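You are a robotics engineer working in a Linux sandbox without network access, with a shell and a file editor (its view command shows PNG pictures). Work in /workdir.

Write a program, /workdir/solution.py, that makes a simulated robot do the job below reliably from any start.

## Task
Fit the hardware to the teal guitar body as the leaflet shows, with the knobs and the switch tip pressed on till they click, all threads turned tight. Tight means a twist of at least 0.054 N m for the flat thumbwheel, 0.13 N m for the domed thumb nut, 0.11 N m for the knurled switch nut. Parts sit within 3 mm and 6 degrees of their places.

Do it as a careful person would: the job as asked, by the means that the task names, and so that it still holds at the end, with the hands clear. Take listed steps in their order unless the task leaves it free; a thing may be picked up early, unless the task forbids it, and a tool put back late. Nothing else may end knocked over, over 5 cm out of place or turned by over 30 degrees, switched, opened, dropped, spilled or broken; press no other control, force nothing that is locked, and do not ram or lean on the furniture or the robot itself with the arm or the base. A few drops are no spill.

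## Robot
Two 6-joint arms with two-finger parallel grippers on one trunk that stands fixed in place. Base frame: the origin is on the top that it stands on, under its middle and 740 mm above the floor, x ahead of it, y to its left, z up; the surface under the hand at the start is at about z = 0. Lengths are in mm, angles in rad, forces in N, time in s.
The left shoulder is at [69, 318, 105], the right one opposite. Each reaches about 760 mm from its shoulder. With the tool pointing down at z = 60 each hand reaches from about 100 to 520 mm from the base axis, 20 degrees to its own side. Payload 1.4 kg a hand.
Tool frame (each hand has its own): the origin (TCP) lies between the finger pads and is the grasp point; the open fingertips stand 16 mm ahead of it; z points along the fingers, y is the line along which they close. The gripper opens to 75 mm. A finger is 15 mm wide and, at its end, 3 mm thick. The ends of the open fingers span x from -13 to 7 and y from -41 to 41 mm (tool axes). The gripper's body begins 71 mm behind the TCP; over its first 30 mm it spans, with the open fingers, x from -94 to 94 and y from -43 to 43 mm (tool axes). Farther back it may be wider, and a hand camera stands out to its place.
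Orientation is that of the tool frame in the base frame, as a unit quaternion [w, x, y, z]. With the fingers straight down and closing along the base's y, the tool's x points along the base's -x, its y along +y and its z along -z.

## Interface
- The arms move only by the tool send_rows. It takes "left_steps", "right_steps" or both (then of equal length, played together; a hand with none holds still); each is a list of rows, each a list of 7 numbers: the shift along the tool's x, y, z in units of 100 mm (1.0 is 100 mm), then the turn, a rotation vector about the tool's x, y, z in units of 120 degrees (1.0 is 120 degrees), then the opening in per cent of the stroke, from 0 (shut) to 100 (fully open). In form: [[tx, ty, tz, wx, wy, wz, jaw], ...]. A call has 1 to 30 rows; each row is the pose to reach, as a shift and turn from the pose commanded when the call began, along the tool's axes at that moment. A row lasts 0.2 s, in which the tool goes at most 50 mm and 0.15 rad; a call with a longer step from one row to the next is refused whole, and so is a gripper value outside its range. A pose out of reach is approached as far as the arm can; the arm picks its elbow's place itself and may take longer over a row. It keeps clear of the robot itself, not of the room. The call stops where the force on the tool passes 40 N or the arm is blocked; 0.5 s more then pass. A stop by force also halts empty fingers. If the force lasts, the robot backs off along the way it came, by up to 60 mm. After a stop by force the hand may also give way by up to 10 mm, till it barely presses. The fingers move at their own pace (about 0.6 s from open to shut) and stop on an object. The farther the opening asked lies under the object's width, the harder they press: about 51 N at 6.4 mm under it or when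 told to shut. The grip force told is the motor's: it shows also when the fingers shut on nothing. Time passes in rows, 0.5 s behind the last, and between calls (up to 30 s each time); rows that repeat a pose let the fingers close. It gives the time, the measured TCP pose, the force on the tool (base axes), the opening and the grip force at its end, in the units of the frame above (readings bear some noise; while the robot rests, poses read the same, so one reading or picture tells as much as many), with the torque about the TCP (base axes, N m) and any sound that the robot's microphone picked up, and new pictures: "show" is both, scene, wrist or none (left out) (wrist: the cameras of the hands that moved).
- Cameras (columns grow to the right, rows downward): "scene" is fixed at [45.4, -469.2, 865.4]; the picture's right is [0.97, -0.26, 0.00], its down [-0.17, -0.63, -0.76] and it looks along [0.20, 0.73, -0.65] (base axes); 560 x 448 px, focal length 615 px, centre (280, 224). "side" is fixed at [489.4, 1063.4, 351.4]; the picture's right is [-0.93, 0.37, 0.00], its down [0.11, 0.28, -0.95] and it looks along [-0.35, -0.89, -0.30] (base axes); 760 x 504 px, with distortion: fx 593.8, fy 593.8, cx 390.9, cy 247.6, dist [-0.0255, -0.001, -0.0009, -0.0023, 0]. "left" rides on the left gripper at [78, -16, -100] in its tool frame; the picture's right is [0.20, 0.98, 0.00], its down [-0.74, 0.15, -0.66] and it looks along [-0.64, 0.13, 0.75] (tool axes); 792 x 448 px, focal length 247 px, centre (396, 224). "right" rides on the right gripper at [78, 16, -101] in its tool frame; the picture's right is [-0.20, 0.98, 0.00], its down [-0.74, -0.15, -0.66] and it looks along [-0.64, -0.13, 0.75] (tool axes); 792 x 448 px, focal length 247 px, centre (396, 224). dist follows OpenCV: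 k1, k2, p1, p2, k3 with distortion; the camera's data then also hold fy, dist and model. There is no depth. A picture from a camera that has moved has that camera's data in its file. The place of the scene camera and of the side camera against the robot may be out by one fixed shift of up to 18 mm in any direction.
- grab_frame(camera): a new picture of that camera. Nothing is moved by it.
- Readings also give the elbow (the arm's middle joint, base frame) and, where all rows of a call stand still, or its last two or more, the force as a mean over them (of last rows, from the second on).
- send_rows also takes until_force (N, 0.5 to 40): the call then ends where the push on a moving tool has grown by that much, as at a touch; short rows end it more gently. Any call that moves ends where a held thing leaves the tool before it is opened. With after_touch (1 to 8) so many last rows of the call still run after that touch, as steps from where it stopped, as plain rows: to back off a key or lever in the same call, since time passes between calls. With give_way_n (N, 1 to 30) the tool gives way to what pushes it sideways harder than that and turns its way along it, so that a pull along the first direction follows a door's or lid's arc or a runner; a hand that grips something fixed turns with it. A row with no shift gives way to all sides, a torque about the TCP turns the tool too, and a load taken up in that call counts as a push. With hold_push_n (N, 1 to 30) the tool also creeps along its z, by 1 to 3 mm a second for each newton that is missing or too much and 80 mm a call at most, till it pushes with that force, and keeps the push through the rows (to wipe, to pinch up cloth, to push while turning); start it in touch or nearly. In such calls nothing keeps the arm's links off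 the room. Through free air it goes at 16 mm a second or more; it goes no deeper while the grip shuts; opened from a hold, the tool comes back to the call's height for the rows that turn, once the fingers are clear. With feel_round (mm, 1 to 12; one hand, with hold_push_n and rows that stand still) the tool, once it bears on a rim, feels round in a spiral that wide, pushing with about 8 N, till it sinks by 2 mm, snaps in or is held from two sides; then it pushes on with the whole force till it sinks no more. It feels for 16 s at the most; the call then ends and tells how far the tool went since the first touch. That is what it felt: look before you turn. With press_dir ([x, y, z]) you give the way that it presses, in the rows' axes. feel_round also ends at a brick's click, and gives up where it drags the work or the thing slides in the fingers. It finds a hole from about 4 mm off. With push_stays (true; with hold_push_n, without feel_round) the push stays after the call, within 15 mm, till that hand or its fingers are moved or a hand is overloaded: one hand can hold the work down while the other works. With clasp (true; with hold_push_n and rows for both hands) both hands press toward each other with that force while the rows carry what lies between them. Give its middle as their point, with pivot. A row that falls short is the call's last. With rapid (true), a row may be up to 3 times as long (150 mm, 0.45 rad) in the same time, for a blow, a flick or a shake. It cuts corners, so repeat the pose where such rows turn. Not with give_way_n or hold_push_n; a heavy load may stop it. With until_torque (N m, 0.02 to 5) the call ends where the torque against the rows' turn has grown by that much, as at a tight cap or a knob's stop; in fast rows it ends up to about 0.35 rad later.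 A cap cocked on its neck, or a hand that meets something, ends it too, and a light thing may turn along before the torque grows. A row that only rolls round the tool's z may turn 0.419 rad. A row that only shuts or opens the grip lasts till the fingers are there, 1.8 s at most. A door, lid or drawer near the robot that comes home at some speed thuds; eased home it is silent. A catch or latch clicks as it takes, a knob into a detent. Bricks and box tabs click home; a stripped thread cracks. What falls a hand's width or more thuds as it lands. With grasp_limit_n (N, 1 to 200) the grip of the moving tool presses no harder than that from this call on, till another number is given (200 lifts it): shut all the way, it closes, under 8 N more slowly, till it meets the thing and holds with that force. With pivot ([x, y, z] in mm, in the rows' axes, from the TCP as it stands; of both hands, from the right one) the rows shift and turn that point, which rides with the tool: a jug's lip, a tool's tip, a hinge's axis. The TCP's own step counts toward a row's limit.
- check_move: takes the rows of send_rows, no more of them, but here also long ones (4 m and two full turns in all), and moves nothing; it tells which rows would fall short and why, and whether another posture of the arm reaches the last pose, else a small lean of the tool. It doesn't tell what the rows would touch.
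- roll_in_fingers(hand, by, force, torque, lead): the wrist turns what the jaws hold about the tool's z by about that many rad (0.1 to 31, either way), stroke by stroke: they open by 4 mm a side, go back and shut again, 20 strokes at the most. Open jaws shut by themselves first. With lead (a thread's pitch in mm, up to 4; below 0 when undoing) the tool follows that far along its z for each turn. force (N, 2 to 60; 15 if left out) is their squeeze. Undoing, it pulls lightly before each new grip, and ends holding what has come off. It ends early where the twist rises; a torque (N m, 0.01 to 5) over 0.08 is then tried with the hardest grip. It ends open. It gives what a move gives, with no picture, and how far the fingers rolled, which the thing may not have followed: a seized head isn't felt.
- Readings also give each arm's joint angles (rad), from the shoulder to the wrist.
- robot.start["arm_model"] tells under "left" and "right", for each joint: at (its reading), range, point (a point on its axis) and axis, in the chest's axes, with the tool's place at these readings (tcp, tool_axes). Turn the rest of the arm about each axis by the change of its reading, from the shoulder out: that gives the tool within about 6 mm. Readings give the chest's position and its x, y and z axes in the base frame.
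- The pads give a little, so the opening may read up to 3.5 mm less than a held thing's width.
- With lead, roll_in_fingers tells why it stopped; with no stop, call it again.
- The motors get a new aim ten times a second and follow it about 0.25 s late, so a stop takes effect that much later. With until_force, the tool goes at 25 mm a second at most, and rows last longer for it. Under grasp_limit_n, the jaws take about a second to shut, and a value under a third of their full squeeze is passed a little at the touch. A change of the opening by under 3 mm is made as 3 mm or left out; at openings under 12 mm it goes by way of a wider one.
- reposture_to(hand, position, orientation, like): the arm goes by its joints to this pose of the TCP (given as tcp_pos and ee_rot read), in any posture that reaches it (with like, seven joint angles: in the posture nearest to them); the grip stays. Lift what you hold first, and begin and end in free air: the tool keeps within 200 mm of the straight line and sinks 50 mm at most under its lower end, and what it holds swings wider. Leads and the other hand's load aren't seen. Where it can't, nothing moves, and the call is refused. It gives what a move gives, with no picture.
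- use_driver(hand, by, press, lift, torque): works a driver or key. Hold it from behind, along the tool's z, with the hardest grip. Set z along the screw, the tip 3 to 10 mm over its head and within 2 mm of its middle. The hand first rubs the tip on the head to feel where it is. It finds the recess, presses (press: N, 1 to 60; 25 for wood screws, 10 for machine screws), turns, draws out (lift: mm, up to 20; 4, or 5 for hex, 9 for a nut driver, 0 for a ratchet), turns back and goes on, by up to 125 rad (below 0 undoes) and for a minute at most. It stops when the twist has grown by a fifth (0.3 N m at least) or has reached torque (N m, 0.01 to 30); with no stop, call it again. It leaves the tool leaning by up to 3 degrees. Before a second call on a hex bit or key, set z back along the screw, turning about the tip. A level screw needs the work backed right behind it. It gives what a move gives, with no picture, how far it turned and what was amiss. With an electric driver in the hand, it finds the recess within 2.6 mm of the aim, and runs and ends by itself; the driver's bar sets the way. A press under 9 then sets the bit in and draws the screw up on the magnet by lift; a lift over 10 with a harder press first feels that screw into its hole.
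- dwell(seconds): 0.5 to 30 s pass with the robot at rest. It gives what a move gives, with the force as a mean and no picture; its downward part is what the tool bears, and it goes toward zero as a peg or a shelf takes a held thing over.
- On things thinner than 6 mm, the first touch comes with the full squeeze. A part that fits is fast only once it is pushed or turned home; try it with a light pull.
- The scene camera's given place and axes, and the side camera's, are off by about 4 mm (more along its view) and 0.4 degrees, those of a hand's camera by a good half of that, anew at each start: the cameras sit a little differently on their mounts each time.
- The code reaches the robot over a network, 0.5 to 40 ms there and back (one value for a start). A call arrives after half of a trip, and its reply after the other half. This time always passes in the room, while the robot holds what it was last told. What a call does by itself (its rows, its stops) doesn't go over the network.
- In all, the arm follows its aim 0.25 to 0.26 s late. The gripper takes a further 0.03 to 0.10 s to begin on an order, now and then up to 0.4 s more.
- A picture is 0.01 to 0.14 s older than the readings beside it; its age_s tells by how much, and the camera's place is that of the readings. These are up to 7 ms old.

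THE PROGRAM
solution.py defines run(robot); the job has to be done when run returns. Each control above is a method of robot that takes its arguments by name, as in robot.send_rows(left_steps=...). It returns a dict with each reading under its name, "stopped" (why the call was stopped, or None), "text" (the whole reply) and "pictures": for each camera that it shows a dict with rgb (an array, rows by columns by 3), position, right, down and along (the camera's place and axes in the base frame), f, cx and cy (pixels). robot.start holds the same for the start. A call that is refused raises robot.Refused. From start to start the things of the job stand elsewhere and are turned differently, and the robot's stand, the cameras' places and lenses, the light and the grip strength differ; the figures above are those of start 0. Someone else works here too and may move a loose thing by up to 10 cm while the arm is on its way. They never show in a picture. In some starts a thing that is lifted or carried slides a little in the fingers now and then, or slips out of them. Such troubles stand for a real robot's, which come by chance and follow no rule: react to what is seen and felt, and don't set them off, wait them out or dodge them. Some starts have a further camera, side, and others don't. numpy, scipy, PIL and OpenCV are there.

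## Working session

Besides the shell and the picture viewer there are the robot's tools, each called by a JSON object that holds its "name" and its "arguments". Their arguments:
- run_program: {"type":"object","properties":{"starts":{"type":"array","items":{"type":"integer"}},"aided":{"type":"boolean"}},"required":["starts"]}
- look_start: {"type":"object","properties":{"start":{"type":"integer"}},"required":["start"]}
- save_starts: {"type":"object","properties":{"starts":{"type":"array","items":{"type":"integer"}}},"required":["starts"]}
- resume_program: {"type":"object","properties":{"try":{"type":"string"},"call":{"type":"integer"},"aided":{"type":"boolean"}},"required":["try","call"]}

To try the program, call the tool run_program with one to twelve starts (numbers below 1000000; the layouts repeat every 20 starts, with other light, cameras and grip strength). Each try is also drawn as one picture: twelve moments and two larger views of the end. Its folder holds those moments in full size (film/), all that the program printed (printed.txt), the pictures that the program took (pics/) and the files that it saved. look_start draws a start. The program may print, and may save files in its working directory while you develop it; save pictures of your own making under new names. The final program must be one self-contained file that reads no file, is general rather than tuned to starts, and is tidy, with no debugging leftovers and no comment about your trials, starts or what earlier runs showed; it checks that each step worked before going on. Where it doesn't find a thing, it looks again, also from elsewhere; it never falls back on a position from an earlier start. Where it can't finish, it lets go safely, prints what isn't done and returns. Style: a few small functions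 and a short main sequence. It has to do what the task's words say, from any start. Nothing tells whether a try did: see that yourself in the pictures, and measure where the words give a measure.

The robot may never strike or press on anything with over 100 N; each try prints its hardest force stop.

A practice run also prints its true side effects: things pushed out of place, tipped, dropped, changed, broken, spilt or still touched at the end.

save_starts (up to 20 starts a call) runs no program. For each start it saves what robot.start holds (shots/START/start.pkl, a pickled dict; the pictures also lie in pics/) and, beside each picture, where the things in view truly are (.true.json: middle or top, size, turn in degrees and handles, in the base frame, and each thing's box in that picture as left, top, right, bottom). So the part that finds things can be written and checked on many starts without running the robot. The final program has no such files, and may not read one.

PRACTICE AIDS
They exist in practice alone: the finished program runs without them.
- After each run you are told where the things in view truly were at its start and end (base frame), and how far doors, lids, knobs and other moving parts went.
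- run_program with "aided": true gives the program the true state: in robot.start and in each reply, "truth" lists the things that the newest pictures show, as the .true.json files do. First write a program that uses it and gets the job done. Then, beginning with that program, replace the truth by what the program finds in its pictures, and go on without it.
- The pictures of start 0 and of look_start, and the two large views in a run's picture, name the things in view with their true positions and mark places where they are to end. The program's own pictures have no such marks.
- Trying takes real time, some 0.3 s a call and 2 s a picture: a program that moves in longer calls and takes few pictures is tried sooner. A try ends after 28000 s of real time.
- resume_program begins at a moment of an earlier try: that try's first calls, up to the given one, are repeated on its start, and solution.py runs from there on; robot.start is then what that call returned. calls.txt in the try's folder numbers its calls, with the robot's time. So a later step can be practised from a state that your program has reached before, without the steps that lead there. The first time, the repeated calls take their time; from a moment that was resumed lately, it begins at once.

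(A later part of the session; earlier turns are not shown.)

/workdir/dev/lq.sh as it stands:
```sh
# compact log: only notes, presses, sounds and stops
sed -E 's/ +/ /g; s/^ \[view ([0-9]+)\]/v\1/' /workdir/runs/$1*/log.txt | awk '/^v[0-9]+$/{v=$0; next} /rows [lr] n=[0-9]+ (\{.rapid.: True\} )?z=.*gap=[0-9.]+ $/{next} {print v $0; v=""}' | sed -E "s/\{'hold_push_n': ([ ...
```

```bash
cd /workdir; for s in 113 115 99 81 82 84; do echo "== $s"; bash dev/sm.sh 036_start$s | cut -c1-420; done
```

```text
== 113

39:63 0 jack plate l0 . [54 the jack plate slid in the fingers] l0 . AT(-0.1 0.4 -8.5) sits 0.96@-13.8 
78:125 1 gold pickup l0 . AT(-0.0 0.4 -8.6) sits 0.95@-12.7 
103:157 2 black pickup r0 . . AT(0.9 0.4 -6.0) sits 0.84@-13.0 
133:214 3 washer r0 . . AT(0.5 0.6 6.4) sits 0.85@-0.6 
163:268 4 thumbwheel l0 . AT(-0.3 0.4 14.4) tight@1089 sits 0.72@2.7 
218:337 5 thumbwheel l0 . AT(-0.5 0.2 13.9) tight@1090 sits 0.69@2.6 
273:403 6 ring l0 . AT(-0.3 1.5 0.8) sits 0.94@0.9 
295:431 7 ring r0 . . AT(-0.8 0.5 3.1) sits 0.97@0.5 
324:485 8 switch nut r12.0 . moved-12,13 v122 dropped [(array([80.18, 61.74, 1.82, 0. , 0. , 0.03]), np.float64(0.95))] [337 the switch nut is no longer where it was] r12.0 . AT(-0.1 0.7 10.0) pull(9.45>9.46) tight@2069 sits 0.90@5.2 
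417:624 9 tailpiece l0 v146 dropped [(array([629.37, 449.89, 2.73, 0. , 0. , 96.66]), np.float64(0.94))] [422 the tailpiece is no longer where it was] l0 v148 dropped [(array([624.73, 445.68, 2.08, 0. , 0. , 96.55]), np.float64(0.95))] [427 the tailpiece is no longer where it was] l0 . . AT(-0.2 0.5 13.8) sits 0.84@2.4 
461:708 10 bridge l0 . [476 the bridge slid in the fingers] l0 . AT(-0.6 0.9 13.8) sits 0.86@7.5 
501:770 11 switch tip r0 [506 the switch tip is out of reach] r0 . . AT(0.2 -0.0 24.0) snap sits 0.71@17.4 
545:3510 12 domed nut l0 . AT(0.4 -0.1 20.2) pull(19.1>19.12) tight@2056 sits 0.85@15.2 
620:3603 13 domed nut l0 . AT(0.8 -0.3 20.4) pull(19.61>19.62) tight@2063 sits 0.84@15.1 
697:3698 14 orange knob l0 . AT(-0.0 -0.0 3.4) snap sits 0.92@1.6 
730:3732 15 orange knob l0 . AT(-0.5 0.3 5.3) snap sits 0.93@1.2 
761:3769 16 black knob l0 . AT(-0.3 0.2 4.8) snap sits 0.89@0.8 
790:3801 17 black knob l0 . AT(0.0 -0.2 4.9) snap sits 0.90@1.0
== 115

38:65 0 jack plate l0 . v33 dropped [(array([368.35, 624.77, 2.39, 0. , 0. , 91.11]), np.float64(0.82))] [46 the fingers missed the jack plate] l0 . . AT(-0.5 0.6 -0.7) AT(0.3 -0.7 -0.3) AT(0.5 -0.1 -0.4) AT(-1.5 -0.3 -0.3) AT(0.3 -0.8 -0.5) AT(0.4 0.3 -0.6) AT(0.1 -0.5 -0.6) AT(-0.8 -0.3 -0.7) AT(-0.1 -0.1 -0.8) [135 the jack plate does not go on] l0 . AT(-1.2 0.1 -0.7) AT(-0.8 -1.4 -0.8) AT(0.1 -0.6 -0.7) AT(-0.5 -
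185:273 1 gold pickup l0 . AT(1.3 -0.4 -7.1) sits 0.95@-12.6 
210:305 2 black pickup l0 . AT(-0.2 -0.8 -5.7) sits 0.87@-13.2 
235:337 3 washer l0 . AT(0.8 -0.2 5.3) sits 0.84@0.8 
259:366 4 thumbwheel l0 . AT(0.5 -0.6 14.8) tight@1093 sits 0.76@2.3 
311:428 5 thumbwheel l0 . AT(0.8 0.2 20.4) tight@1089 sits 0.77@2.1 
365:493 6 ring l0 . AT(0.7 -0.5 3.2) sits 0.94@1.6 
389:522 7 ring l0 . AT(-0.1 -1.0 4.6) sits 0.95@1.1 
413:552 8 switch nut l0 . AT(0.4 0.0 9.6) pull(9.76>9.92) tight@2065 sits 0.85@4.6 
489:646 9 tailpiece l0 . . AT(0.8 0.1 13.8) sits 0.89@2.8 
519:699 10 bridge l0 . AT(0.7 0.5 16.7) sits 0.83@8.7 
545:729 11 switch tip l0 . v194 dropped [] v195 dropped [] v196 dropped [(array([102.46, 238.15, 2.61, 0. , 0. , 0.02]), np.float64(0.93))] [558 the robot is in the way of its left hand] l0 . . AT(-0.4 -0.7 26.7) AT(-0.2 0.7 23.7) snap sits 0.97@17.7 
602:1443 12 domed nut l0 . AT(0.4 0.5 20.2) pull(19.78>19.79) tight@2049 sits 0.77@15.3 
673:1531 13 domed nut l0 . AT(0.2 -0.1 20.6) pull(19.8>19.88) tight@2070 sits 0.84@15.7 
747:1622 14 orange knob l0 . AT(0.4 -0.1 6.2) snap sits 0.97@1.5 
776:1657 15 orange knob l0 . AT(1.3 -1.3 12.3) AT(0.7 -0.2 5.0) snap sits 0.97@1.3 
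815:1699 16 black knob l0 . AT(-0.1 -0.5 6.2) snap sits 0.93@1.0 
844:1731 17 black knob l0 . AT(0.5 0.2 5.4) snap sits 0.91@1.2
== 99

39:66 0 jack plate l0 . AT(-0.3 -0.8 -0.1) AT(-0.2 -0.5 -0.2) AT(-0.1 0.2 -8.2) sits 0.95@-12.7 
79:116 1 gold pickup l0 . AT(1.1 0.0 -5.8) sits 0.95@-12.2 
104:148 2 black pickup l0 . AT(-0.0 -0.8 -7.0) sits 0.88@-13.3 
129:180 3 washer l0 . AT(0.4 -1.0 11.0) AT(-0.2 1.2 2.1) sits 0.81@1.8 
161:218 4 thumbwheel l0 . AT(-0.8 0.4 13.1) tight@1088 sits 0.77@2.5 
215:282 5 thumbwheel l0 . AT(-0.5 0.4 13.4) tight@1088 sits 0.81@2.2 
269:347 6 ring l0 . AT(-0.7 1.1 3.3) sits 0.94@1.0 
293:376 7 ring l0 . AT(-0.6 -0.2 3.2) sits 0.96@0.8 
317:406 8 switch nut l12.0 . AT(1.1 0.6 10.2) pull(9.9>9.89) tight@2055 sits 0.83@5.3 
396:501 9 tailpiece l0 . . AT(0.3 -0.0 12.6) sits 0.88@2.2 
425:555 10 bridge l0 . AT(2.5 0.0 24.3) AT(-0.7 0.7 14.6) sits 0.83@7.0 
457:593 11 switch tip l0 . AT(-0.3 0.5 21.3) snap sits 0.97@17.6 
486:625 12 domed nut l0 . AT(-0.4 -0.0 20.8) pull(20.22>20.25) tight@2068 sits 0.77@15.2 
557:713 13 domed nut l0 . AT(0.1 -2.3 23.0) AT(-0.6 -0.3 20.7) pull(19.92>20.) tight@2066 sits 0.82@15.2 
643:817 14 orange knob l0 . AT(-0.3 -0.4 6.0) snap sits 0.97@1.3 
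672:849 15 orange knob l0 . AT(-0.1 0.1 4.5) snap sits 0.96@1.2 
701:881 16 black knob l0 . AT(0.4 0.5 5.6) snap sits 0.93@1.4 
732:914 17 black knob l0 . AT(2.7 0.8 12.4) AT(1.0 -0.3 12.5) AT(-2.4 -0.8 12.5) AT(-0.9 -0.7 7.0) snap sits 0.91@0.4
== 81

41:64 0 jack plate l0 . AT(-0.6 -0.3 0.2) AT(-0.9 -0.1 0.2) AT(-0.5 -1.0 0.4) AT(-0.2 -0.2 0.2) AT(-0.6 -0.2 0.1) AT(0.4 -0.1 -8.0) sits 0.95@-11.5 
107:142 1 gold pickup l0 . AT(-0.7 -0.6 -9.8) sits 0.95@-11.9 
132:174 2 black pickup r0 . . AT(0.1 -0.3 -6.1) sits 0.88@-12.8 
162:234 3 washer r0 . . AT(0.1 -0.4 3.2) sits 0.82@0.8 
192:288 4 thumbwheel l0 . AT(0.5 -0.2 16.6) tight@1087 sits 0.81@2.2 
247:356 5 thumbwheel l0 . v98 dropped [] v99 dropped [] v100 dropped [] v101 dropped [] v102 dropped [(array([137.51, 248.51, 1.97, 0. , 0. , 0.03]), np.float64(0.93))] [259 the thumbwheel is no longer where it was] l0 . . AT(0.3 0.3 15.1) tight@1091 sits 0.78@2.0 
320:556 6 ring l0 . AT(0.1 0.3 1.2) sits 0.94@1.4 
342:584 7 ring r0 . . AT(-1.2 -0.3 3.0) sits 0.97@0.6 
371:638 8 switch nut r0 . [380 the left hand stopped in row 4 (left hand): the held thing l] v139 dropped [(array([153. , -4.18, 0.43, 0. , 0. , 0.01]), np.float64(0.98))] r0 . AT(0.1 0.1 9.8) pull(8.84>8.6) tight@2064 sits 0.92@5.0 
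453:753 9 tailpiece l0 . AT(0.2 -0.6 15.7) sits 0.89@2.4 
479:785 10 bridge l0 . AT(0.3 0.2 12.7) sits 0.83@8.5 
503:815 11 switch tip r0 . AT(0.1 0.1 23.9) snap sits 0.72@17.0 
534:852 12 domed nut l0 . AT(-0.0 -0.1 21.2) pull(20.13>20.23) tight@2067 sits 0.83@16.0 
611:953 13 domed nut l0 . . [631 the domed nut slid in the fingers] l0 . AT(0.1 0.0 21.2) pull(20.39>20.4) tight@2076 sits 0.83@15.7 
707:1212 14 orange knob l0 . . AT(0.2 -0.1 4.0) snap sits 0.96@1.5 
745:1303 15 orange knob l0 . AT(0.1 0.2 4.7) snap sits 0.94@1.4 
774:1335 16 black knob l0 . AT(-0.1 -0.1 3.9) snap sits 0.91@1.2 
803:1367 17 black knob l0 . AT(0.3 0.1 3.6) snap sits 0.91@0.8
== 82

42:64 0 jack plate r0 . moved9,5 AT(0.9 -1.0 0.3) AT(-0.6 -0.9 0.3) AT(-0.1 -0.5 0.1) AT(-0.8 0.6 0.2) AT(0.3 -0.8 0.1) AT(0.7 0.3 -0.1) AT(0.1 -0.3 -7.8) sits 0.96@-11.9 
125:179 1 gold pickup r0 . noland AT(0.8 0.0 -7.5) sits 0.93@-12.9 
155:218 2 black pickup r0 . . AT(0.6 -0.2 -8.2) sits 0.87@-10.7 
185:281 3 washer r0 . AT(0.6 0.3 3.7) sits 0.81@1.0 
209:310 4 thumbwheel l0 . AT(-0.3 -0.4 16.4) tight@1090 sits 0.77@2.3 
266:378 5 thumbwheel r0 . . [289 the thumbwheel slid in the fingers] r0 . [301 the thumbwheel slid in the fingers] r0 . AT(0.5 -0.5 15.6) tight@1085 sits 0.76@3.0 
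353:660 6 ring r0 . . AT(-0.1 -0.1 3.4) sits 0.96@1.2 
382:715 7 ring r0 . . AT(1.0 0.4 2.6) sits 0.97@1.2 
411:769 8 switch nut r0 . . AT(-0.4 -0.3 10.4) pull(10.43>10.52) tight@2063 sits 0.88@5.1 
493:887 9 tailpiece r0 . . AT(-0.2 0.1 14.4) sits 0.86@1.7 
523:942 10 bridge r0 . . AT(-0.1 0.3 18.8) sits 0.81@8.9 
555:998 11 switch tip r0 . [571 the switch tip slid in the fingers] r0 . AT(1.0 0.2 28.1) AT(-0.2 1.0 21.9) snap sits 0.65@16.1 
607:1071 12 domed nut l0 . AT(0.5 -0.1 20.5) pull(19.71>19.75) tight@2069 sits 0.85@15.4 
687:1174 13 domed nut r0 . AT(0.3 2.0 23.4) AT(0.2 -0.8 21.4) pull(20.69>20.71) tight@2078 sits 0.84@15.9 
768:1276 14 orange knob l0 . AT(0.3 -0.4 4.6) snap sits 0.97@1.7 
799:1310 15 orange knob l0 . AT(0.5 -0.1 4.3) snap sits 0.96@1.5 
830:1348 16 black knob l0 . AT(-0.1 -0.7 4.3) snap sits 0.90@0.9 
865:1384 17 black knob l0 . AT(0.2 -1.3 11.6) AT(-0.3 0.1 4.3) snap sits 0.94@0.6
== 84

40:64 0 jack plate r0 . . AT(0.7 0.5 -0.2) AT(-0.4 -0.0 -8.9) sits 0.96@-11.9 
77:130 1 gold pickup r0 . . AT(0.8 0.1 -6.5) sits 0.94@-11.7 
107:187 2 black pickup r0 . . AT(0.1 -0.0 -9.1) sits 0.82@-13.0 
137:268 3 washer r0 . . AT(0.3 0.0 5.7) sits 0.84@0.9 
166:323 4 thumbwheel l0 . AT(0.4 0.1 20.9) [190 the thumbwheel came off] l0 sits 0.06@12.4 sits 0.34@14.8 sits 0.07@11.2 v85 dropped [(array([306.36, -10.42, 43.72, 0. , 0. , -0.03]), np.float64(0.91))] [202 the thumbwheel is not on its place] l0 . . [216 the thumbwheel slid in the fingers] l0 . AT(-0.8 0.2 20.9) [242 the thumbwheel came off] l0 sits 0.18@5.8 sits 0.27@12.7 sits 0.18@12.7 v102 dropped [(array([288.15
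```

```bash
cd /workdir; ls; ls runs | tail -20; wc -l src/*
```

```text
dev
pics
runs
shots
solution.py
src
src_v3
src_v4
src_v5
src_v6
start0
view
028_start74
028_start75
029_start75
030_start75
031_start75
032_start75
033_start83
033_start93
033_start94
033_start95
034_start93
034_start95
035_start93
035_start95
036_start113
036_start115
036_start81
036_start82
036_start84
036_start99
   94 src/10_geometry.py
  160 src/20_shapes.py
  186 src/30_vision.py
  260 src/40_arm.py
   97 src/50_body.py
   95 src/60_parts.py
  296 src/70_fetch.py
  207 src/80_fit.py
  120 src/90_main.py
 1515 total
```

```bash
cd /workdir; cat src/10_geometry* src/20_shapes* src/40_arm*
```

```text
"""Fit the hardware to the teal guitar body, in the order of the leaflet.

Everything is measured with the hand cameras, by fitting the outlines of known
shapes to the edges in a picture. Lengths are in mm and angles in degrees.
"""
import contextlib
import functools
import itertools
import re
from dataclasses import dataclass, field

import cv2
import numpy as np
from scipy import fft

inv, norm, rad = np.linalg.inv, np.linalg.norm, np.radians


class Trouble(Exception):
    """A step did not work out."""


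class Lost(Exception):
    """The job cannot be finished."""


# ------------------------------------------------------------------ poses

def twist(x):
    """The pose for a shift and a rotation vector (rad)."""
    pose = np.eye(4)
    pose[:3, :3], pose[:3, 3] = cv2.Rodrigues(np.array(x[3:], float))[0], x[:3]
    return pose


def untwist(pose):
    return np.r_[pose[:3, 3], cv2.Rodrigues(np.ascontiguousarray(pose[:3, :3]))[0].ravel()]


def shift(x=0.0, y=0.0, z=0.0):
    return twist([x, y, z, 0, 0, 0])


def turn(degrees, axis=(0, 0, 1)):
    return twist([0, 0, 0, *rad(degrees) * np.array(axis, float)])


def apply(pose, points):
    return np.asarray(points) @ pose[:3, :3].T + pose[:3, 3]


def bearing(vector):
    return np.degrees(np.arctan2(vector[1], vector[0]))


def tilt(pose):
    """The angle between a pose's z axis and the vertical."""
    return np.degrees(np.arccos(min(1.0, abs(pose[2, 2]))))


def spread(x, y, z, lean, yaw):
    """Standard deviations of a pose."""
    return np.r_[x, y, z, rad([lean, lean, yaw])]


def span(reach, step=0.5):
    return np.arange(-reach, reach + step / 2, step)


def upright(pose):
    return shift(*pose[:3, 3]) @ turn(bearing(pose[:3, 0]))


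def leant(degrees):
    """A hand's pose, tipped back toward its camera."""
    return turn(-degrees, (0, 1, 0))


def pointed(hand, way, degrees):
    """A hand's pose, leant about the fingertips so that they point a way."""
    heading = rad(bearing(way))
    return shift(*hand[:3, 3]) @ turn(degrees, (np.sin(heading), -np.cos(heading), 0)) @ shift(*-hand[:3, 3]) @ hand


def poised(hand, height):
    """A hand's pose, raised a little and then drawn back along its fingers."""
    return shift(z=6) @ hand @ shift(z=height - 6)


def line(start, end, step, angle):
    """Poses from one to another, in even steps no longer than so many mm and rad."""
    move = untwist(inv(start) @ end)
    count = int(max(norm(move[:3]) / step, norm(move[3:]) / angle)) + 1
    return [start @ twist(move * k / count) for k in range(1, count + 1)]


# ------------------------------------------------------------------ shapes
# A shape is a list of convex point sets: solids, and flat marks such as holes.
# A part stands on its origin, with its long side along x.

def disc(radius, z, x=0.0, y=0.0):
    angle = rad(np.arange(0, 360, 12))
    return np.c_[x + radius * np.cos(angle), y + radius * np.sin(angle), np.full(30, z)]


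def plate(length, width, z, corner=0.0, x=0.0, y=0.0):
    angle = rad(np.arange(7.5, 360, 15))
    rim = np.c_[np.cos(angle), np.sin(angle)]
    rim = np.sign(rim) * [length / 2 - corner, width / 2 - corner] + corner * rim / rim.max()
    return np.c_[rim + [x, y], np.full(24, z)]


def lathe(profile, x=0.0, y=0.0):
    return np.vstack([disc(radius, z, x, y) for radius, z in profile])


def bar(length, width, foot, top, corner=0.0, bevel=0.0, x=0.0, y=0.0):
    return np.vstack([plate(length - 2 * cut, width - 2 * cut, z, max(corner - cut, 0), x, y)
                      for cut, z in ((0, foot), (0, top - bevel), (bevel, top))])


def peg(radius, foot, top, x, y):
    return lathe([(radius, foot), (radius, top - 1), (radius - 0.8, top)], x, y)


# A hand's frame lies between the fingertips, with z up the fingers and x away from the camera.
TCP = shift(z=15) @ turn(180, (0, 1, 0))
FINGER_CUTS = [(-6.1, 5.6, -0.1, 3.1, 1.0), (-5.9, 24.7, 0.4, 5.8, 22.9), (-6.2, 76.7, 4.3, 28.8, 79.0)]


def fingers(gap):
    """The lower and upper halves of both fingers."""
    cuts = [np.array([[front, gap / 2 + inner, z], [front, gap / 2 + outer, z], [back, gap / 2 + inner, z]])
            for front, back, inner, outer, z in FINGER_CUTS]
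    return [np.vstack(cuts[k:k + 2]) * [1, side, 1] for side in (1, -1) for k in (0, 1)]


# The body's origin is on its top, in the middle of the cavity next to the bridge.
# Its edge is rounded off beyond the outline of the flat top.
BODY_HEIGHT, BODY_ROUNDING = 44.0, 5.0
BODY_OUTLINE = np.float32([
    (-80.2, 153.1), (-104.7, 140.2), (-122.5, 123.8), (-134.9, 104.3), (-141.8, 82.3), (-143, 59.6), (-138.5, 36.4),
    (-128.9, 11.4), (-98.7, -46.1), (-95.2, -56.5), (-93, -68.3), (-93.6, -81.4), (-98.2, -96.6), (-112, -129.9),
    (-116.1, -149.2), (-115.6, -165.1), (-111.4, -181.2), (-104.6, -193.7), (-95.2, -202.1), (-88.1, -203.8),
    (-79.3, -201.1), (-72, -193.7), (-65.9, -182.4), (-55.4, -156), (-49.7, -148.9), (-45.1, -146.6),
    (-37.5, -148.9), (-24.6, -160), (-13.7, -163.3), (-1.9, -163.4), (27.8, -159.9), (44.8, -161.2), (49.2, -162.4),
    (56.3, -174.2), (61.2, -187.7), (70.6, -227.5), (75.7, -239), (86.3, -248.2), (93.1, -250.3), (100.7, -248.7),
    (104.6, -245.4), (112.8, -234.5), (119.2, -214.9), (121.9, -190.8), (120.3, -167.5), (114.8, -144.4),
    (99.6, -104), (95.2, -86.4), (95, -71.2), (97.9, -56.8), (104.1, -40.6), (128.7, 7.4), (137.4, 29.7),
    (142.8, 51.2), (144.5, 71.9), (143, 91.4), (138.6, 105.5), (132.8, 111.9), (126.7, 113.2), (101.8, 107),
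    (90.1, 105.7), (76.6, 108.3), (63.3, 116), (52.1, 125.5), (32.9, 143.8), (22.4, 152), (11.9, 157.7),
    (-0.5, 161.6), (-24.5, 163.7), (-52.3, 160.9)])
LEAFLET_FOOT = shift(168, 335, -BODY_HEIGHT)
BRIDGE_CAVITY, NECK_CAVITY, JACK_CAVITY, SWITCH = (0, 0), (0, -76), (-78, -32), (72, -90)
POSTS, STUDS = [(-37, 46), (37, 46)], [(-41, 88), (41, 88)]
NECK_POTS, TAIL_POTS = [(-110, 26), (-80, 58)], [(-116, 84), (-82, 122)]
POTS = NECK_POTS + TAIL_POTS
CAVITIES = [plate(71.4, 39.4, 0, 0, *BRIDGE_CAVITY), plate(71.4, 39.4, 0, 0, *NECK_CAVITY),
            plate(19.4, 41.4, 0, 0, *JACK_CAVITY), plate(44, 45.2, 0, 0, 0, -135.7)]
PEGS = ([peg(1.9, 1.9, 22.7, *at) for at in POSTS] + [lathe([(5.1, 0), (5.1, 1.9)], *at) for at in POSTS]
        + [peg(2.9, 2, 11.8, *at) for at in POTS] + [lathe([(4.7, 0), (4.7, 2)], *at) for at in POTS]
        + [peg(2.8, 0, 21.6, *at) for at in STUDS] + [peg(5.7, 0, 11, *SWITCH), peg(1.8, 11, 26.4, *SWITCH)])


# Least and most brightness, warmth and greenness of a finish, against the bench round it.
GOLD, CHROME = ((-9, -9, 0.07), (9, 9, 9)), ((-1, -9, -9), (9, -0.02, 0.04))
BLACK, CREAM = ((-9, -9, -9), (-0.2, 0.12, 0.05)), ((0.15, -9, -9), (9, 0.07, 0.09))
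ORANGE = ((-0.5, 0.3, -9), (9, 9, 9))


@dataclass(eq=False)
class Kind:
    """A kind of part."""
    name: str
    size: tuple     # length, width and height
    finish: tuple
    solids: list    # the outlines that a camera can rely on
    marks: list     # holes and other flat outlines on them
    face: list      # its level outlines as seen from above, all at about one height
    grip: float = 0  # the height at which the fingertips hold it

    shape = property(lambda self: self.solids + self.marks)
    round = property(lambda self: self.size[0] == self.size[1])

    def footprint(self, margin=0.0, z=0.0):
        length, width = np.add(self.size[:2], 2 * margin)
        return plate(length, width, z, width / 2 if self.round else max(margin, 0) + 2)

    def volume(self):
        return np.vstack([self.footprint(), self.footprint(0, self.size[2])])


def poles(z):
    return [disc(2.6, z, x, y) for x in range(-25, 26, 10) for y in (-9, 9)]


def holes(radius, z, apart):
    return [disc(radius, z, x) for x in (-apart / 2, apart / 2)]


def knob(name, finish):
    return Kind(name, (23.6, 23.6, 16), finish, [lathe([(11.8, 0), (11.8, 13), (11.4, 15)])], [disc(7.1, 16)],
                [disc(11.6, 15), disc(7.1, 15)])


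BOBBINS = [bar(68, 18.6, 2.5, 25.3, 8.7, 0.5, 0, y) for y in (-9.2, 9.2)]
JACK = Kind('jack plate', (55, 28, 18), CHROME, [bar(55, 27.3, 12.3, 14.3, 12.3, 0.7)], [disc(3.1, 18)],
            [plate(55, 27.3, 14.3, 12.3), disc(3, 14.3)], grip=10)
GOLD_PICKUP = Kind('gold pickup', (70, 38, 26), GOLD, [bar(70, 37.8, 0, 25, 2.6, 1.5)], poles(25.3),
                   [plate(69, 37, 25, 2), *poles(25)], grip=14)
BLACK_PICKUP = Kind('black pickup', (70, 38, 26), BLACK, [bar(69.6, 37.6, 0, 2.5, 1.5), *BOBBINS], poles(25.7),
                    [plate(68, 37, 25.4, 8.7), *poles(25.4)], grip=14)
WASHER = Kind('washer', (34, 34, 4), CREAM, [lathe([(17.1, 0), (17.1, 4)])], [disc(6.2, 4)], [disc(17, 4), disc(6.2, 4)])
WHEEL = Kind('thumbwheel', (21, 21, 6), GOLD, [lathe([(10.6, 0), (10.6, 5.2), (10, 5.8)])], [disc(2.2, 5.8), disc(10.3, 5.7)],
             [disc(10.5, 5.6), disc(2.1, 5.6)])
RING = Kind('ring', (90, 48, 8), CREAM, [bar(90, 47.8, 0, 7.6, 1.3)], [plate(71.5, 39.3, 7.6)],
            [plate(90, 48, 7.6, 1.3), plate(71.5, 39.3, 7.6)])
NUT = Kind('switch nut', (19.5, 19.5, 6), BLACK, [lathe([(9.7, 0), (9.7, 5.8)])], [], [disc(9.7, 3), disc(5.6, 3)])
TAILPIECE = Kind('tailpiece', (102, 18, 14), CHROME, [bar(102, 18, 11.5, 14, 7, 2.4)], holes(3.3, 14, 82),
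                 [plate(101, 17, 13.5, 7), *holes(3.3, 13.5, 82)])
BRIDGE = Kind('bridge', (90, 14, 13), GOLD, [bar(90, 13.8, 0, 10, 6, 1)], holes(2.3, 10, 74),
              [plate(90, 14, 10, 6), *holes(2.3, 10, 74)])
TIP = Kind('switch tip', (10.4, 10.4, 16), CREAM, [lathe([(5.2, 0), (5.2, 13.2), (3.5, 16)])], [], [disc(5.2, 13)])
DOME = Kind('domed nut', (18, 18, 13), CHROME, [lathe([(9, 0), (9, 9.3)]), lathe([(9, 9.3), (8, 10.6), (5.5, 12), (0.5, 13)])],
            [], [disc(9, 9.5)])
ORANGE_KNOB, BLACK_KNOB = knob('orange knob', ORANGE), knob('black knob', BLACK)


@dataclass(eq=False)
class Step:
    """A part and its place on the body."""
    kind: Kind
    at: tuple
    entry: float        # the height of its foot where it meets its peg or rim
    seat: float         # and where it is home
    yaw: float = 0
    torque: float = 0   # N m that make its thread tight
    clicks: bool = False

    starts_on_top = property(lambda self: self.kind in (NUT, DOME))

    def pose(self, height):
        return shift(*self.at, height) @ turn(self.yaw)


LEAFLET = [Step(JACK, JACK_CAVITY, 0, -12.3, yaw=90), Step(GOLD_PICKUP, BRIDGE_CAVITY, 0, -12.5),
           Step(BLACK_PICKUP, NECK_CAVITY, 0, -12.5),
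           Step(WASHER, SWITCH, 11, 0), *[Step(WHEEL, at, 22.7, 1.9, torque=0.054) for at in POSTS],
           *[Step(RING, at, 10, 0) for at in (BRIDGE_CAVITY, NECK_CAVITY)],
           Step(NUT, SWITCH, 11, 4, torque=0.11), Step(TAILPIECE, (0, 88), 21.6, 0), Step(BRIDGE, (0, 46), 22.7, 7.7),
           Step(TIP, SWITCH, 26.4, 15, clicks=True), *[Step(DOME, at, 21.6, 14, torque=0.13) for at in STUDS],
           *[Step(ORANGE_KNOB, at, 11.8, 1, clicks=True) for at in NECK_POTS],
           *[Step(BLACK_KNOB, at, 11.8, 1, clicks=True) for at in TAIL_POTS]]
KINDS = list({step.kind: None for step in LEAFLET})


# ------------------------------------------------------------------ arms

JOINTS = [0, 1, 3, 4, 5, 6]
STROKE = 75.0
ROW_UNITS = np.r_[[100] * 3, rad([120] * 3)]
TRAVEL_HEIGHT, HOVER = 110.0, 36.0
SWING_RADIUS = 430.0    # within which a hand and its load pass clear of the leaflet
BERTH = 12.0
PARKING = {'left': 40, 'right': 0}
LINK_MASSES = np.array([0, 1.5, 1.0, 0.5, 0.4, 0.8])
# Joint offsets, sag per N m, the hand's seat and the arm's foot, as far as they are likely to be off.
LIKELY_ERRORS = np.r_[rad([2] * 6), rad([0.3] * 6), spread(0.5, 0.5, 0.5, 0.3, 0.3), spread(0.5, 0.5, 0.5, 0.1, 0.1)]


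def squared(pose):
    """The pose with exactly square axes."""
    left, _, right = np.linalg.svd(pose[:3, :3])
    return np.block([[left @ right, pose[:3, 3:]], [pose[3]]])


class Arm:
    """One arm. Its poses are true ones: the errors of its readings are allowed for."""

    def __init__(self, robot, side):
        self.robot, self.side, self.reply = robot, side, robot.start
        model, chest = robot.start['arm_model'][side], np.array(robot.start['chest position'])
        self.zero, self.limits, self.pivots, self.axes = (np.array(model[key], float)[JOINTS]
                                                          for key in ('at', 'range', 'point', 'axis'))
        self.pivots += chest
        self.flange = shift(*model['tcp'] + chest)
        self.flange[:3, :3] = np.transpose(model['tool_axes'])
        self.flange = squared(self.flange) @ inv(TCP)
        picture = robot.start['pictures'][side]
        camera = shift(*picture['position'])
        camera[:3, :3] = np.c_[picture['right'], picture['down'], picture['along']]
        self.mount = inv(self.reading) @ squared(camera)
        self.errors = np.zeros(len(LIKELY_ERRORS))
        self.opening, self.partner, self.clicked = STROKE, None, False
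        self.table = 0.0    # the height at which its fingertips meet the bench
        self.load = None    # the part that it holds, in the hand's frame

    joints = property(lambda self: np.array(self.reply[self.side + '_joint angles'])[JOINTS])
    gap = property(lambda self: self.reply[self.side + '_finger_gap'])
    force = property(lambda self: np.array(self.reply[self.side + '_contact_force']))
    reading = property(lambda self: self.chain(self.joints)[0])
    hand = property(lambda self: self.hand_at(self.joints))
    foot = property(lambda self: self.pivots[0, :2])

    def chain(self, joints):
        """The hand's pose, the joints' axes and points on them, as the robot reckons them."""
        pose, axes, pivots = np.eye(4), [], []
        for angle, axis, pivot in zip(joints - self.zero, self.axes, self.pivots):
            axes.append(pose[:3, :3] @ axis)
            pivots.append(apply(pose, pivot))
            step = twist([0, 0, 0, *axis * angle])
            step[:3, 3] = pivot - step[:3, :3] @ pivot
            pose = pose @ step
        return pose @ self.flange, np.array(axes), np.array(pivots)

    def hand_at(self, joints):
        offsets, sag, seat, foot = self.errors.reshape(4, 6)
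        pose, axes, pivots = self.chain(joints)
        centres = (pivots + np.vstack([pivots[1:], apply(pose, [-10, 0, 75])])) / 2
        levers = np.triu(np.ones((6, 6))) * LINK_MASSES
        moments = levers @ centres - levers.sum(1)[:, None] * pivots
        torques = (axes * np.cross(moments, [0, 0, -9.81e-3])).sum(1)
        pose = self.chain(joints + offsets + sag * torques)[0] @ twist(seat)
        return shift(*self.foot) @ twist(foot) @ shift(*-self.foot) @ pose

    def joints_for(self, goal, margin=0.0):
        """Joint readings that put the hand at a pose, or None if it is out of reach."""
        if norm(goal[:2, 3] - self.foot) > 680:
            return None
        out = bearing(goal[:2, 3] - self.foot)
        roll = (bearing(goal[:3, 0]) - out + 180) % 360 - 180
        joints = np.array([rad(out) * self.axes[0, 2], 0.5, 1.4, 1.2, 1.57, rad(roll) * np.sign(self.axes[5, 2])])
        for _ in range(25):
            pose, (_, axes, pivots) = self.hand_at(joints), self.chain(joints)
            error = np.r_[goal[:3, 3] - pose[:3, 3], 200 * untwist(goal @ inv(pose))[3:]]
            if norm(error) < 0.05:
                inside = (joints > self.limits[:, 0] + margin) & (joints < self.limits[:, 1] - margin)
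                return joints if inside.all() and joints[2] > 0.25 else None
            slopes = np.c_[np.cross(axes, pose[:3, 3] - pivots), 200 * axes].T
            step = np.linalg.solve(slopes.T @ slopes + 10 * np.eye(6), slopes.T @ error)
            joints = joints + step / max(1, abs(step).max() / 0.4)
        return None

    def to_robot(self, pose):
        """The way from a pose to the nearest thing of the robot's that stands on the bench."""
        return min((foot - pose[:2, 3] for foot in (self.foot, self.partner.foot, np.zeros(2))), key=norm)

    def rows(self, start, poses):
        moves = [np.zeros(6)]
        for pose in poses:
            move = untwist(inv(start @ TCP) @ pose @ TCP)
            if norm(move[3:] - moves[-1][3:]) > np.pi:
                move[3:] *= 1 - 2 * np.pi / norm(move[3:])
            moves.append(move)
        return [[*map(float, move / ROW_UNITS), self.opening / STROKE * 100] for move in moves[1:]]

    def play(self, waypoints, step=47, **options):
        """Command straight lines through poses, given as the robot reckons them, in rows no longer than step.
        The arm keeps its present lag."""
        poses = [self.reading]
        for waypoint in waypoints:
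            poses += line(poses[-1], waypoint, step, 0.42 if options.get('rapid') else 0.14)
        for first in range(0, len(poses) - 1, 30):
            rows = self.rows(poses[first], poses[first + 1:first + 31])
            try:
                self.reply = self.robot.send_rows(**{self.side + '_steps': rows}, **options)
            except self.robot.Refused as refusal:
                raise Trouble(f'a move was refused: {refusal}')
            self.clicked |= any(sound in self.reply['text'] for sound in ('snap', 'click'))
            if self.reply['stopped'] and 'until_torque' in options and 'torque' in self.reply['stopped']:
                return
            if self.reply['stopped']:
                raise Trouble(f"the {self.side} hand {self.reply['stopped']}")
            if 'would meet' in self.reply['text'] and norm((self.reading - poses[:first + 31][-1])[:3, 3]) > 12:
                raise Trouble(f'the robot is in the way of its {self.side} hand')

    def solve(self, goal):
        joints = self.joints_for(goal, -0.2)
        if joints is None:
            raise Trouble('a pose is out of reach')
        return joints

    def reckoned(self, goal):
        return self.chain(self.solve(goal))[0]

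    def move(self, *goals, step=30, **options):
        """Go through poses in straight lines."""
        self.play([self.reckoned(goal) for goal in goals], step, **options)

    def slant(self, goal):
        """A small turn of every joint that raises the hand 9 mm over a pose, and tilts it as little as that allows."""
        joints = self.solve(goal)
        pose, axes, pivots = self.chain(joints)
        tilts = np.array(list(itertools.product(span(4), repeat=3)))
        slopes = np.c_[np.cross(axes, pose[:3, 3] - pivots), axes].T
        turns = np.linalg.solve(slopes, np.c_[np.zeros_like(tilts) + [0, 0, 9], rad(tilts)].T).T
        beyond = np.maximum(self.limits[:, 0] - joints - 3 * turns, joints + 3 * turns - self.limits[:, 1]).max(1)
        merit = np.minimum(np.degrees(abs(turns)).min(1), 0.8) - norm(tilts, axis=1) / 20 - 9 * np.maximum(beyond + 0.02, 0)
        return turns[merit.argmax()]

    def steer(self, aim, sight):
        """Come down on a pose from above. Every joint keeps turning one way, so that its friction stays the same,
        and the aim is corrected by sight on the way."""
        slant = self.slant(aim())
        self.swing(self.solve(aim()) + 3 * slant)
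        for share, rows in ((2, 2), (1, 4), (0.35, 4), (0, 3)):
            route = np.linspace(self.joints, self.solve(aim()) + share * slant, rows + 1)
            self.play([self.chain(joints)[0] for joints in route[1:]])
            if 0 < share < 2:
                sight()
        log('    off', show(inv(aim()) @ self.hand))

    def berth(self, goal):
        """How far the hand stays from meeting the robot itself if it comes down on a pose: BERTH at most,
        and minus infinity if it cannot get there."""
        way, stages = self.to_robot(goal) / norm(self.to_robot(goal)), []
        for nearer, height in ((0, HOVER), (0, 6), (0, 0), (BERTH / 3, 0), (BERTH / 1.5, 0), (BERTH, 0)):
            pose = shift(*nearer * way) @ (poised(goal, height) if height else goal)
            stages.append(self.joints_for(pose, 0 if nearer else 0.04))
            if stages[-1] is None:
                return -np.inf
        if not self.partner.load:
            self.partner.park()
        try:
            route = [*np.linspace(self.over(self.hand), self.over(goal), 6), *stages]
            rows = self.rows(self.reading, [self.chain(joints)[0] for joints in route])
            text = self.robot.check_move(**{self.side + '_steps': rows})['text']
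        except (Trouble, self.robot.Refused):
            return -np.inf
        short = re.search(r'short: row (\d+)', text)
        if not short or 'the other arm' in text and self.partner.load:
            return BERTH
        return {10: 0, 11: BERTH / 3, 12: BERTH / 1.5}.get(int(short[1]), -np.inf)

    def set_fingers(self, opening):
        self.opening = opening
        self.play([self.reading])

    def get_ready(self, opening):
        self.rise()
        self.set_fingers(opening)

    def bearing_down(self, force):
        return dict(hold_push_n=force, press_dir=(-(self.hand @ TCP)[2, :3]).tolist())

    def press(self, force, rows):
        """Sink till the hand bears down with a force."""
        self.play([self.reading] * rows, **self.bearing_down(force))

    def swing(self, joints):
        """Go by the joints, without dipping on the way."""
        start, poses = self.joints, [self.reading]
        low, high = self.chain(start)[0], self.chain(joints)[0]
        route = []
        for share in np.linspace(0, 1, 121)[1:]:
            between = start + share * (joints - start)
            pose = self.chain(between)[0]
            dip = low[2, 3] + share * (high[2, 3] - low[2, 3]) - pose[2, 3]
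            between[1] -= max(dip, 0) / max(norm(pose[:2, 3] - self.foot), 150)
            route.append(self.chain(between)[0])
        for pose, following in zip(route, route[1:]):
            if len(line(poses[-1], following, 45, 0.138)) > 1:
                poses.append(pose)
        self.play(poses[1:] + [high])

    def lift(self, height):
        """Draw the hand back along its fingers."""
        self.swing(self.aloft(self.hand @ shift(z=height)))

    def rise(self):
        with contextlib.suppress(Trouble):
            if self.hand[2, 3] < HOVER - 10:
                self.lift(HOVER - self.hand[2, 3])
        if self.hand[2, 3] < TRAVEL_HEIGHT - 10:
            self.swing(self.over(self.hand))

    def park(self):
        """Leave the middle of the bench to the other arm."""
        if (PARKING[self.side] - bearing(self.hand[:2, 3] - self.foot)) * np.sign(self.foot[1]) > 10:
            self.cross(self.aloft(shift(*self.foot, TRAVEL_HEIGHT) @ turn(PARKING[self.side]) @ shift(280)))

    def travel(self, joints):
        """Go through free air, with the other arm out of the way."""
        self.partner.park()
        self.cross(joints)

    def cross(self, joints):
        """Rise and swing across the bench, drawn in if it is a long way round."""
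        self.rise()
        if abs(joints[0] - self.joints[0]) > 0.15:
            for pose in (self.hand, self.hand_at(joints)):
                out = pose[:2, 3] - self.foot
                if norm(out) > SWING_RADIUS + 35:
                    self.swing(self.aloft(shift(*out * (SWING_RADIUS / norm(out) - 1)) @ pose))
        self.swing(joints)

    def over(self, goal):
        """Joints for travelling over a pose, or beside it if it is close to the arm's foot."""
        out = goal[:2, 3] - self.foot
        return self.aloft(shift(*out * max(0, 200 / norm(out) - 1), TRAVEL_HEIGHT - goal[2, 3]) @ goal)

    def go_over(self, goal):
        self.travel(self.over(goal))

    def aloft(self, goal):
        """Joints that hold the hand at a pose, leaning and rolling as much as that takes."""
        for lean in [*range(0, 60, 4), *range(-4, -30, -4)]:
            joints = self.joints_for(pointed(goal, goal[:2, 3] - self.foot, lean), np.r_[[0.04] * 5, -2])
            if joints is not None:
                return np.clip(joints, self.limits[:, 0] + 0.04, self.limits[:, 1] - 0.04)
        raise Trouble('a pose is out of reach')

    def look(self):
        return View(self.robot.grab_frame(camera=self.side)['pictures'][self.side], self)
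```

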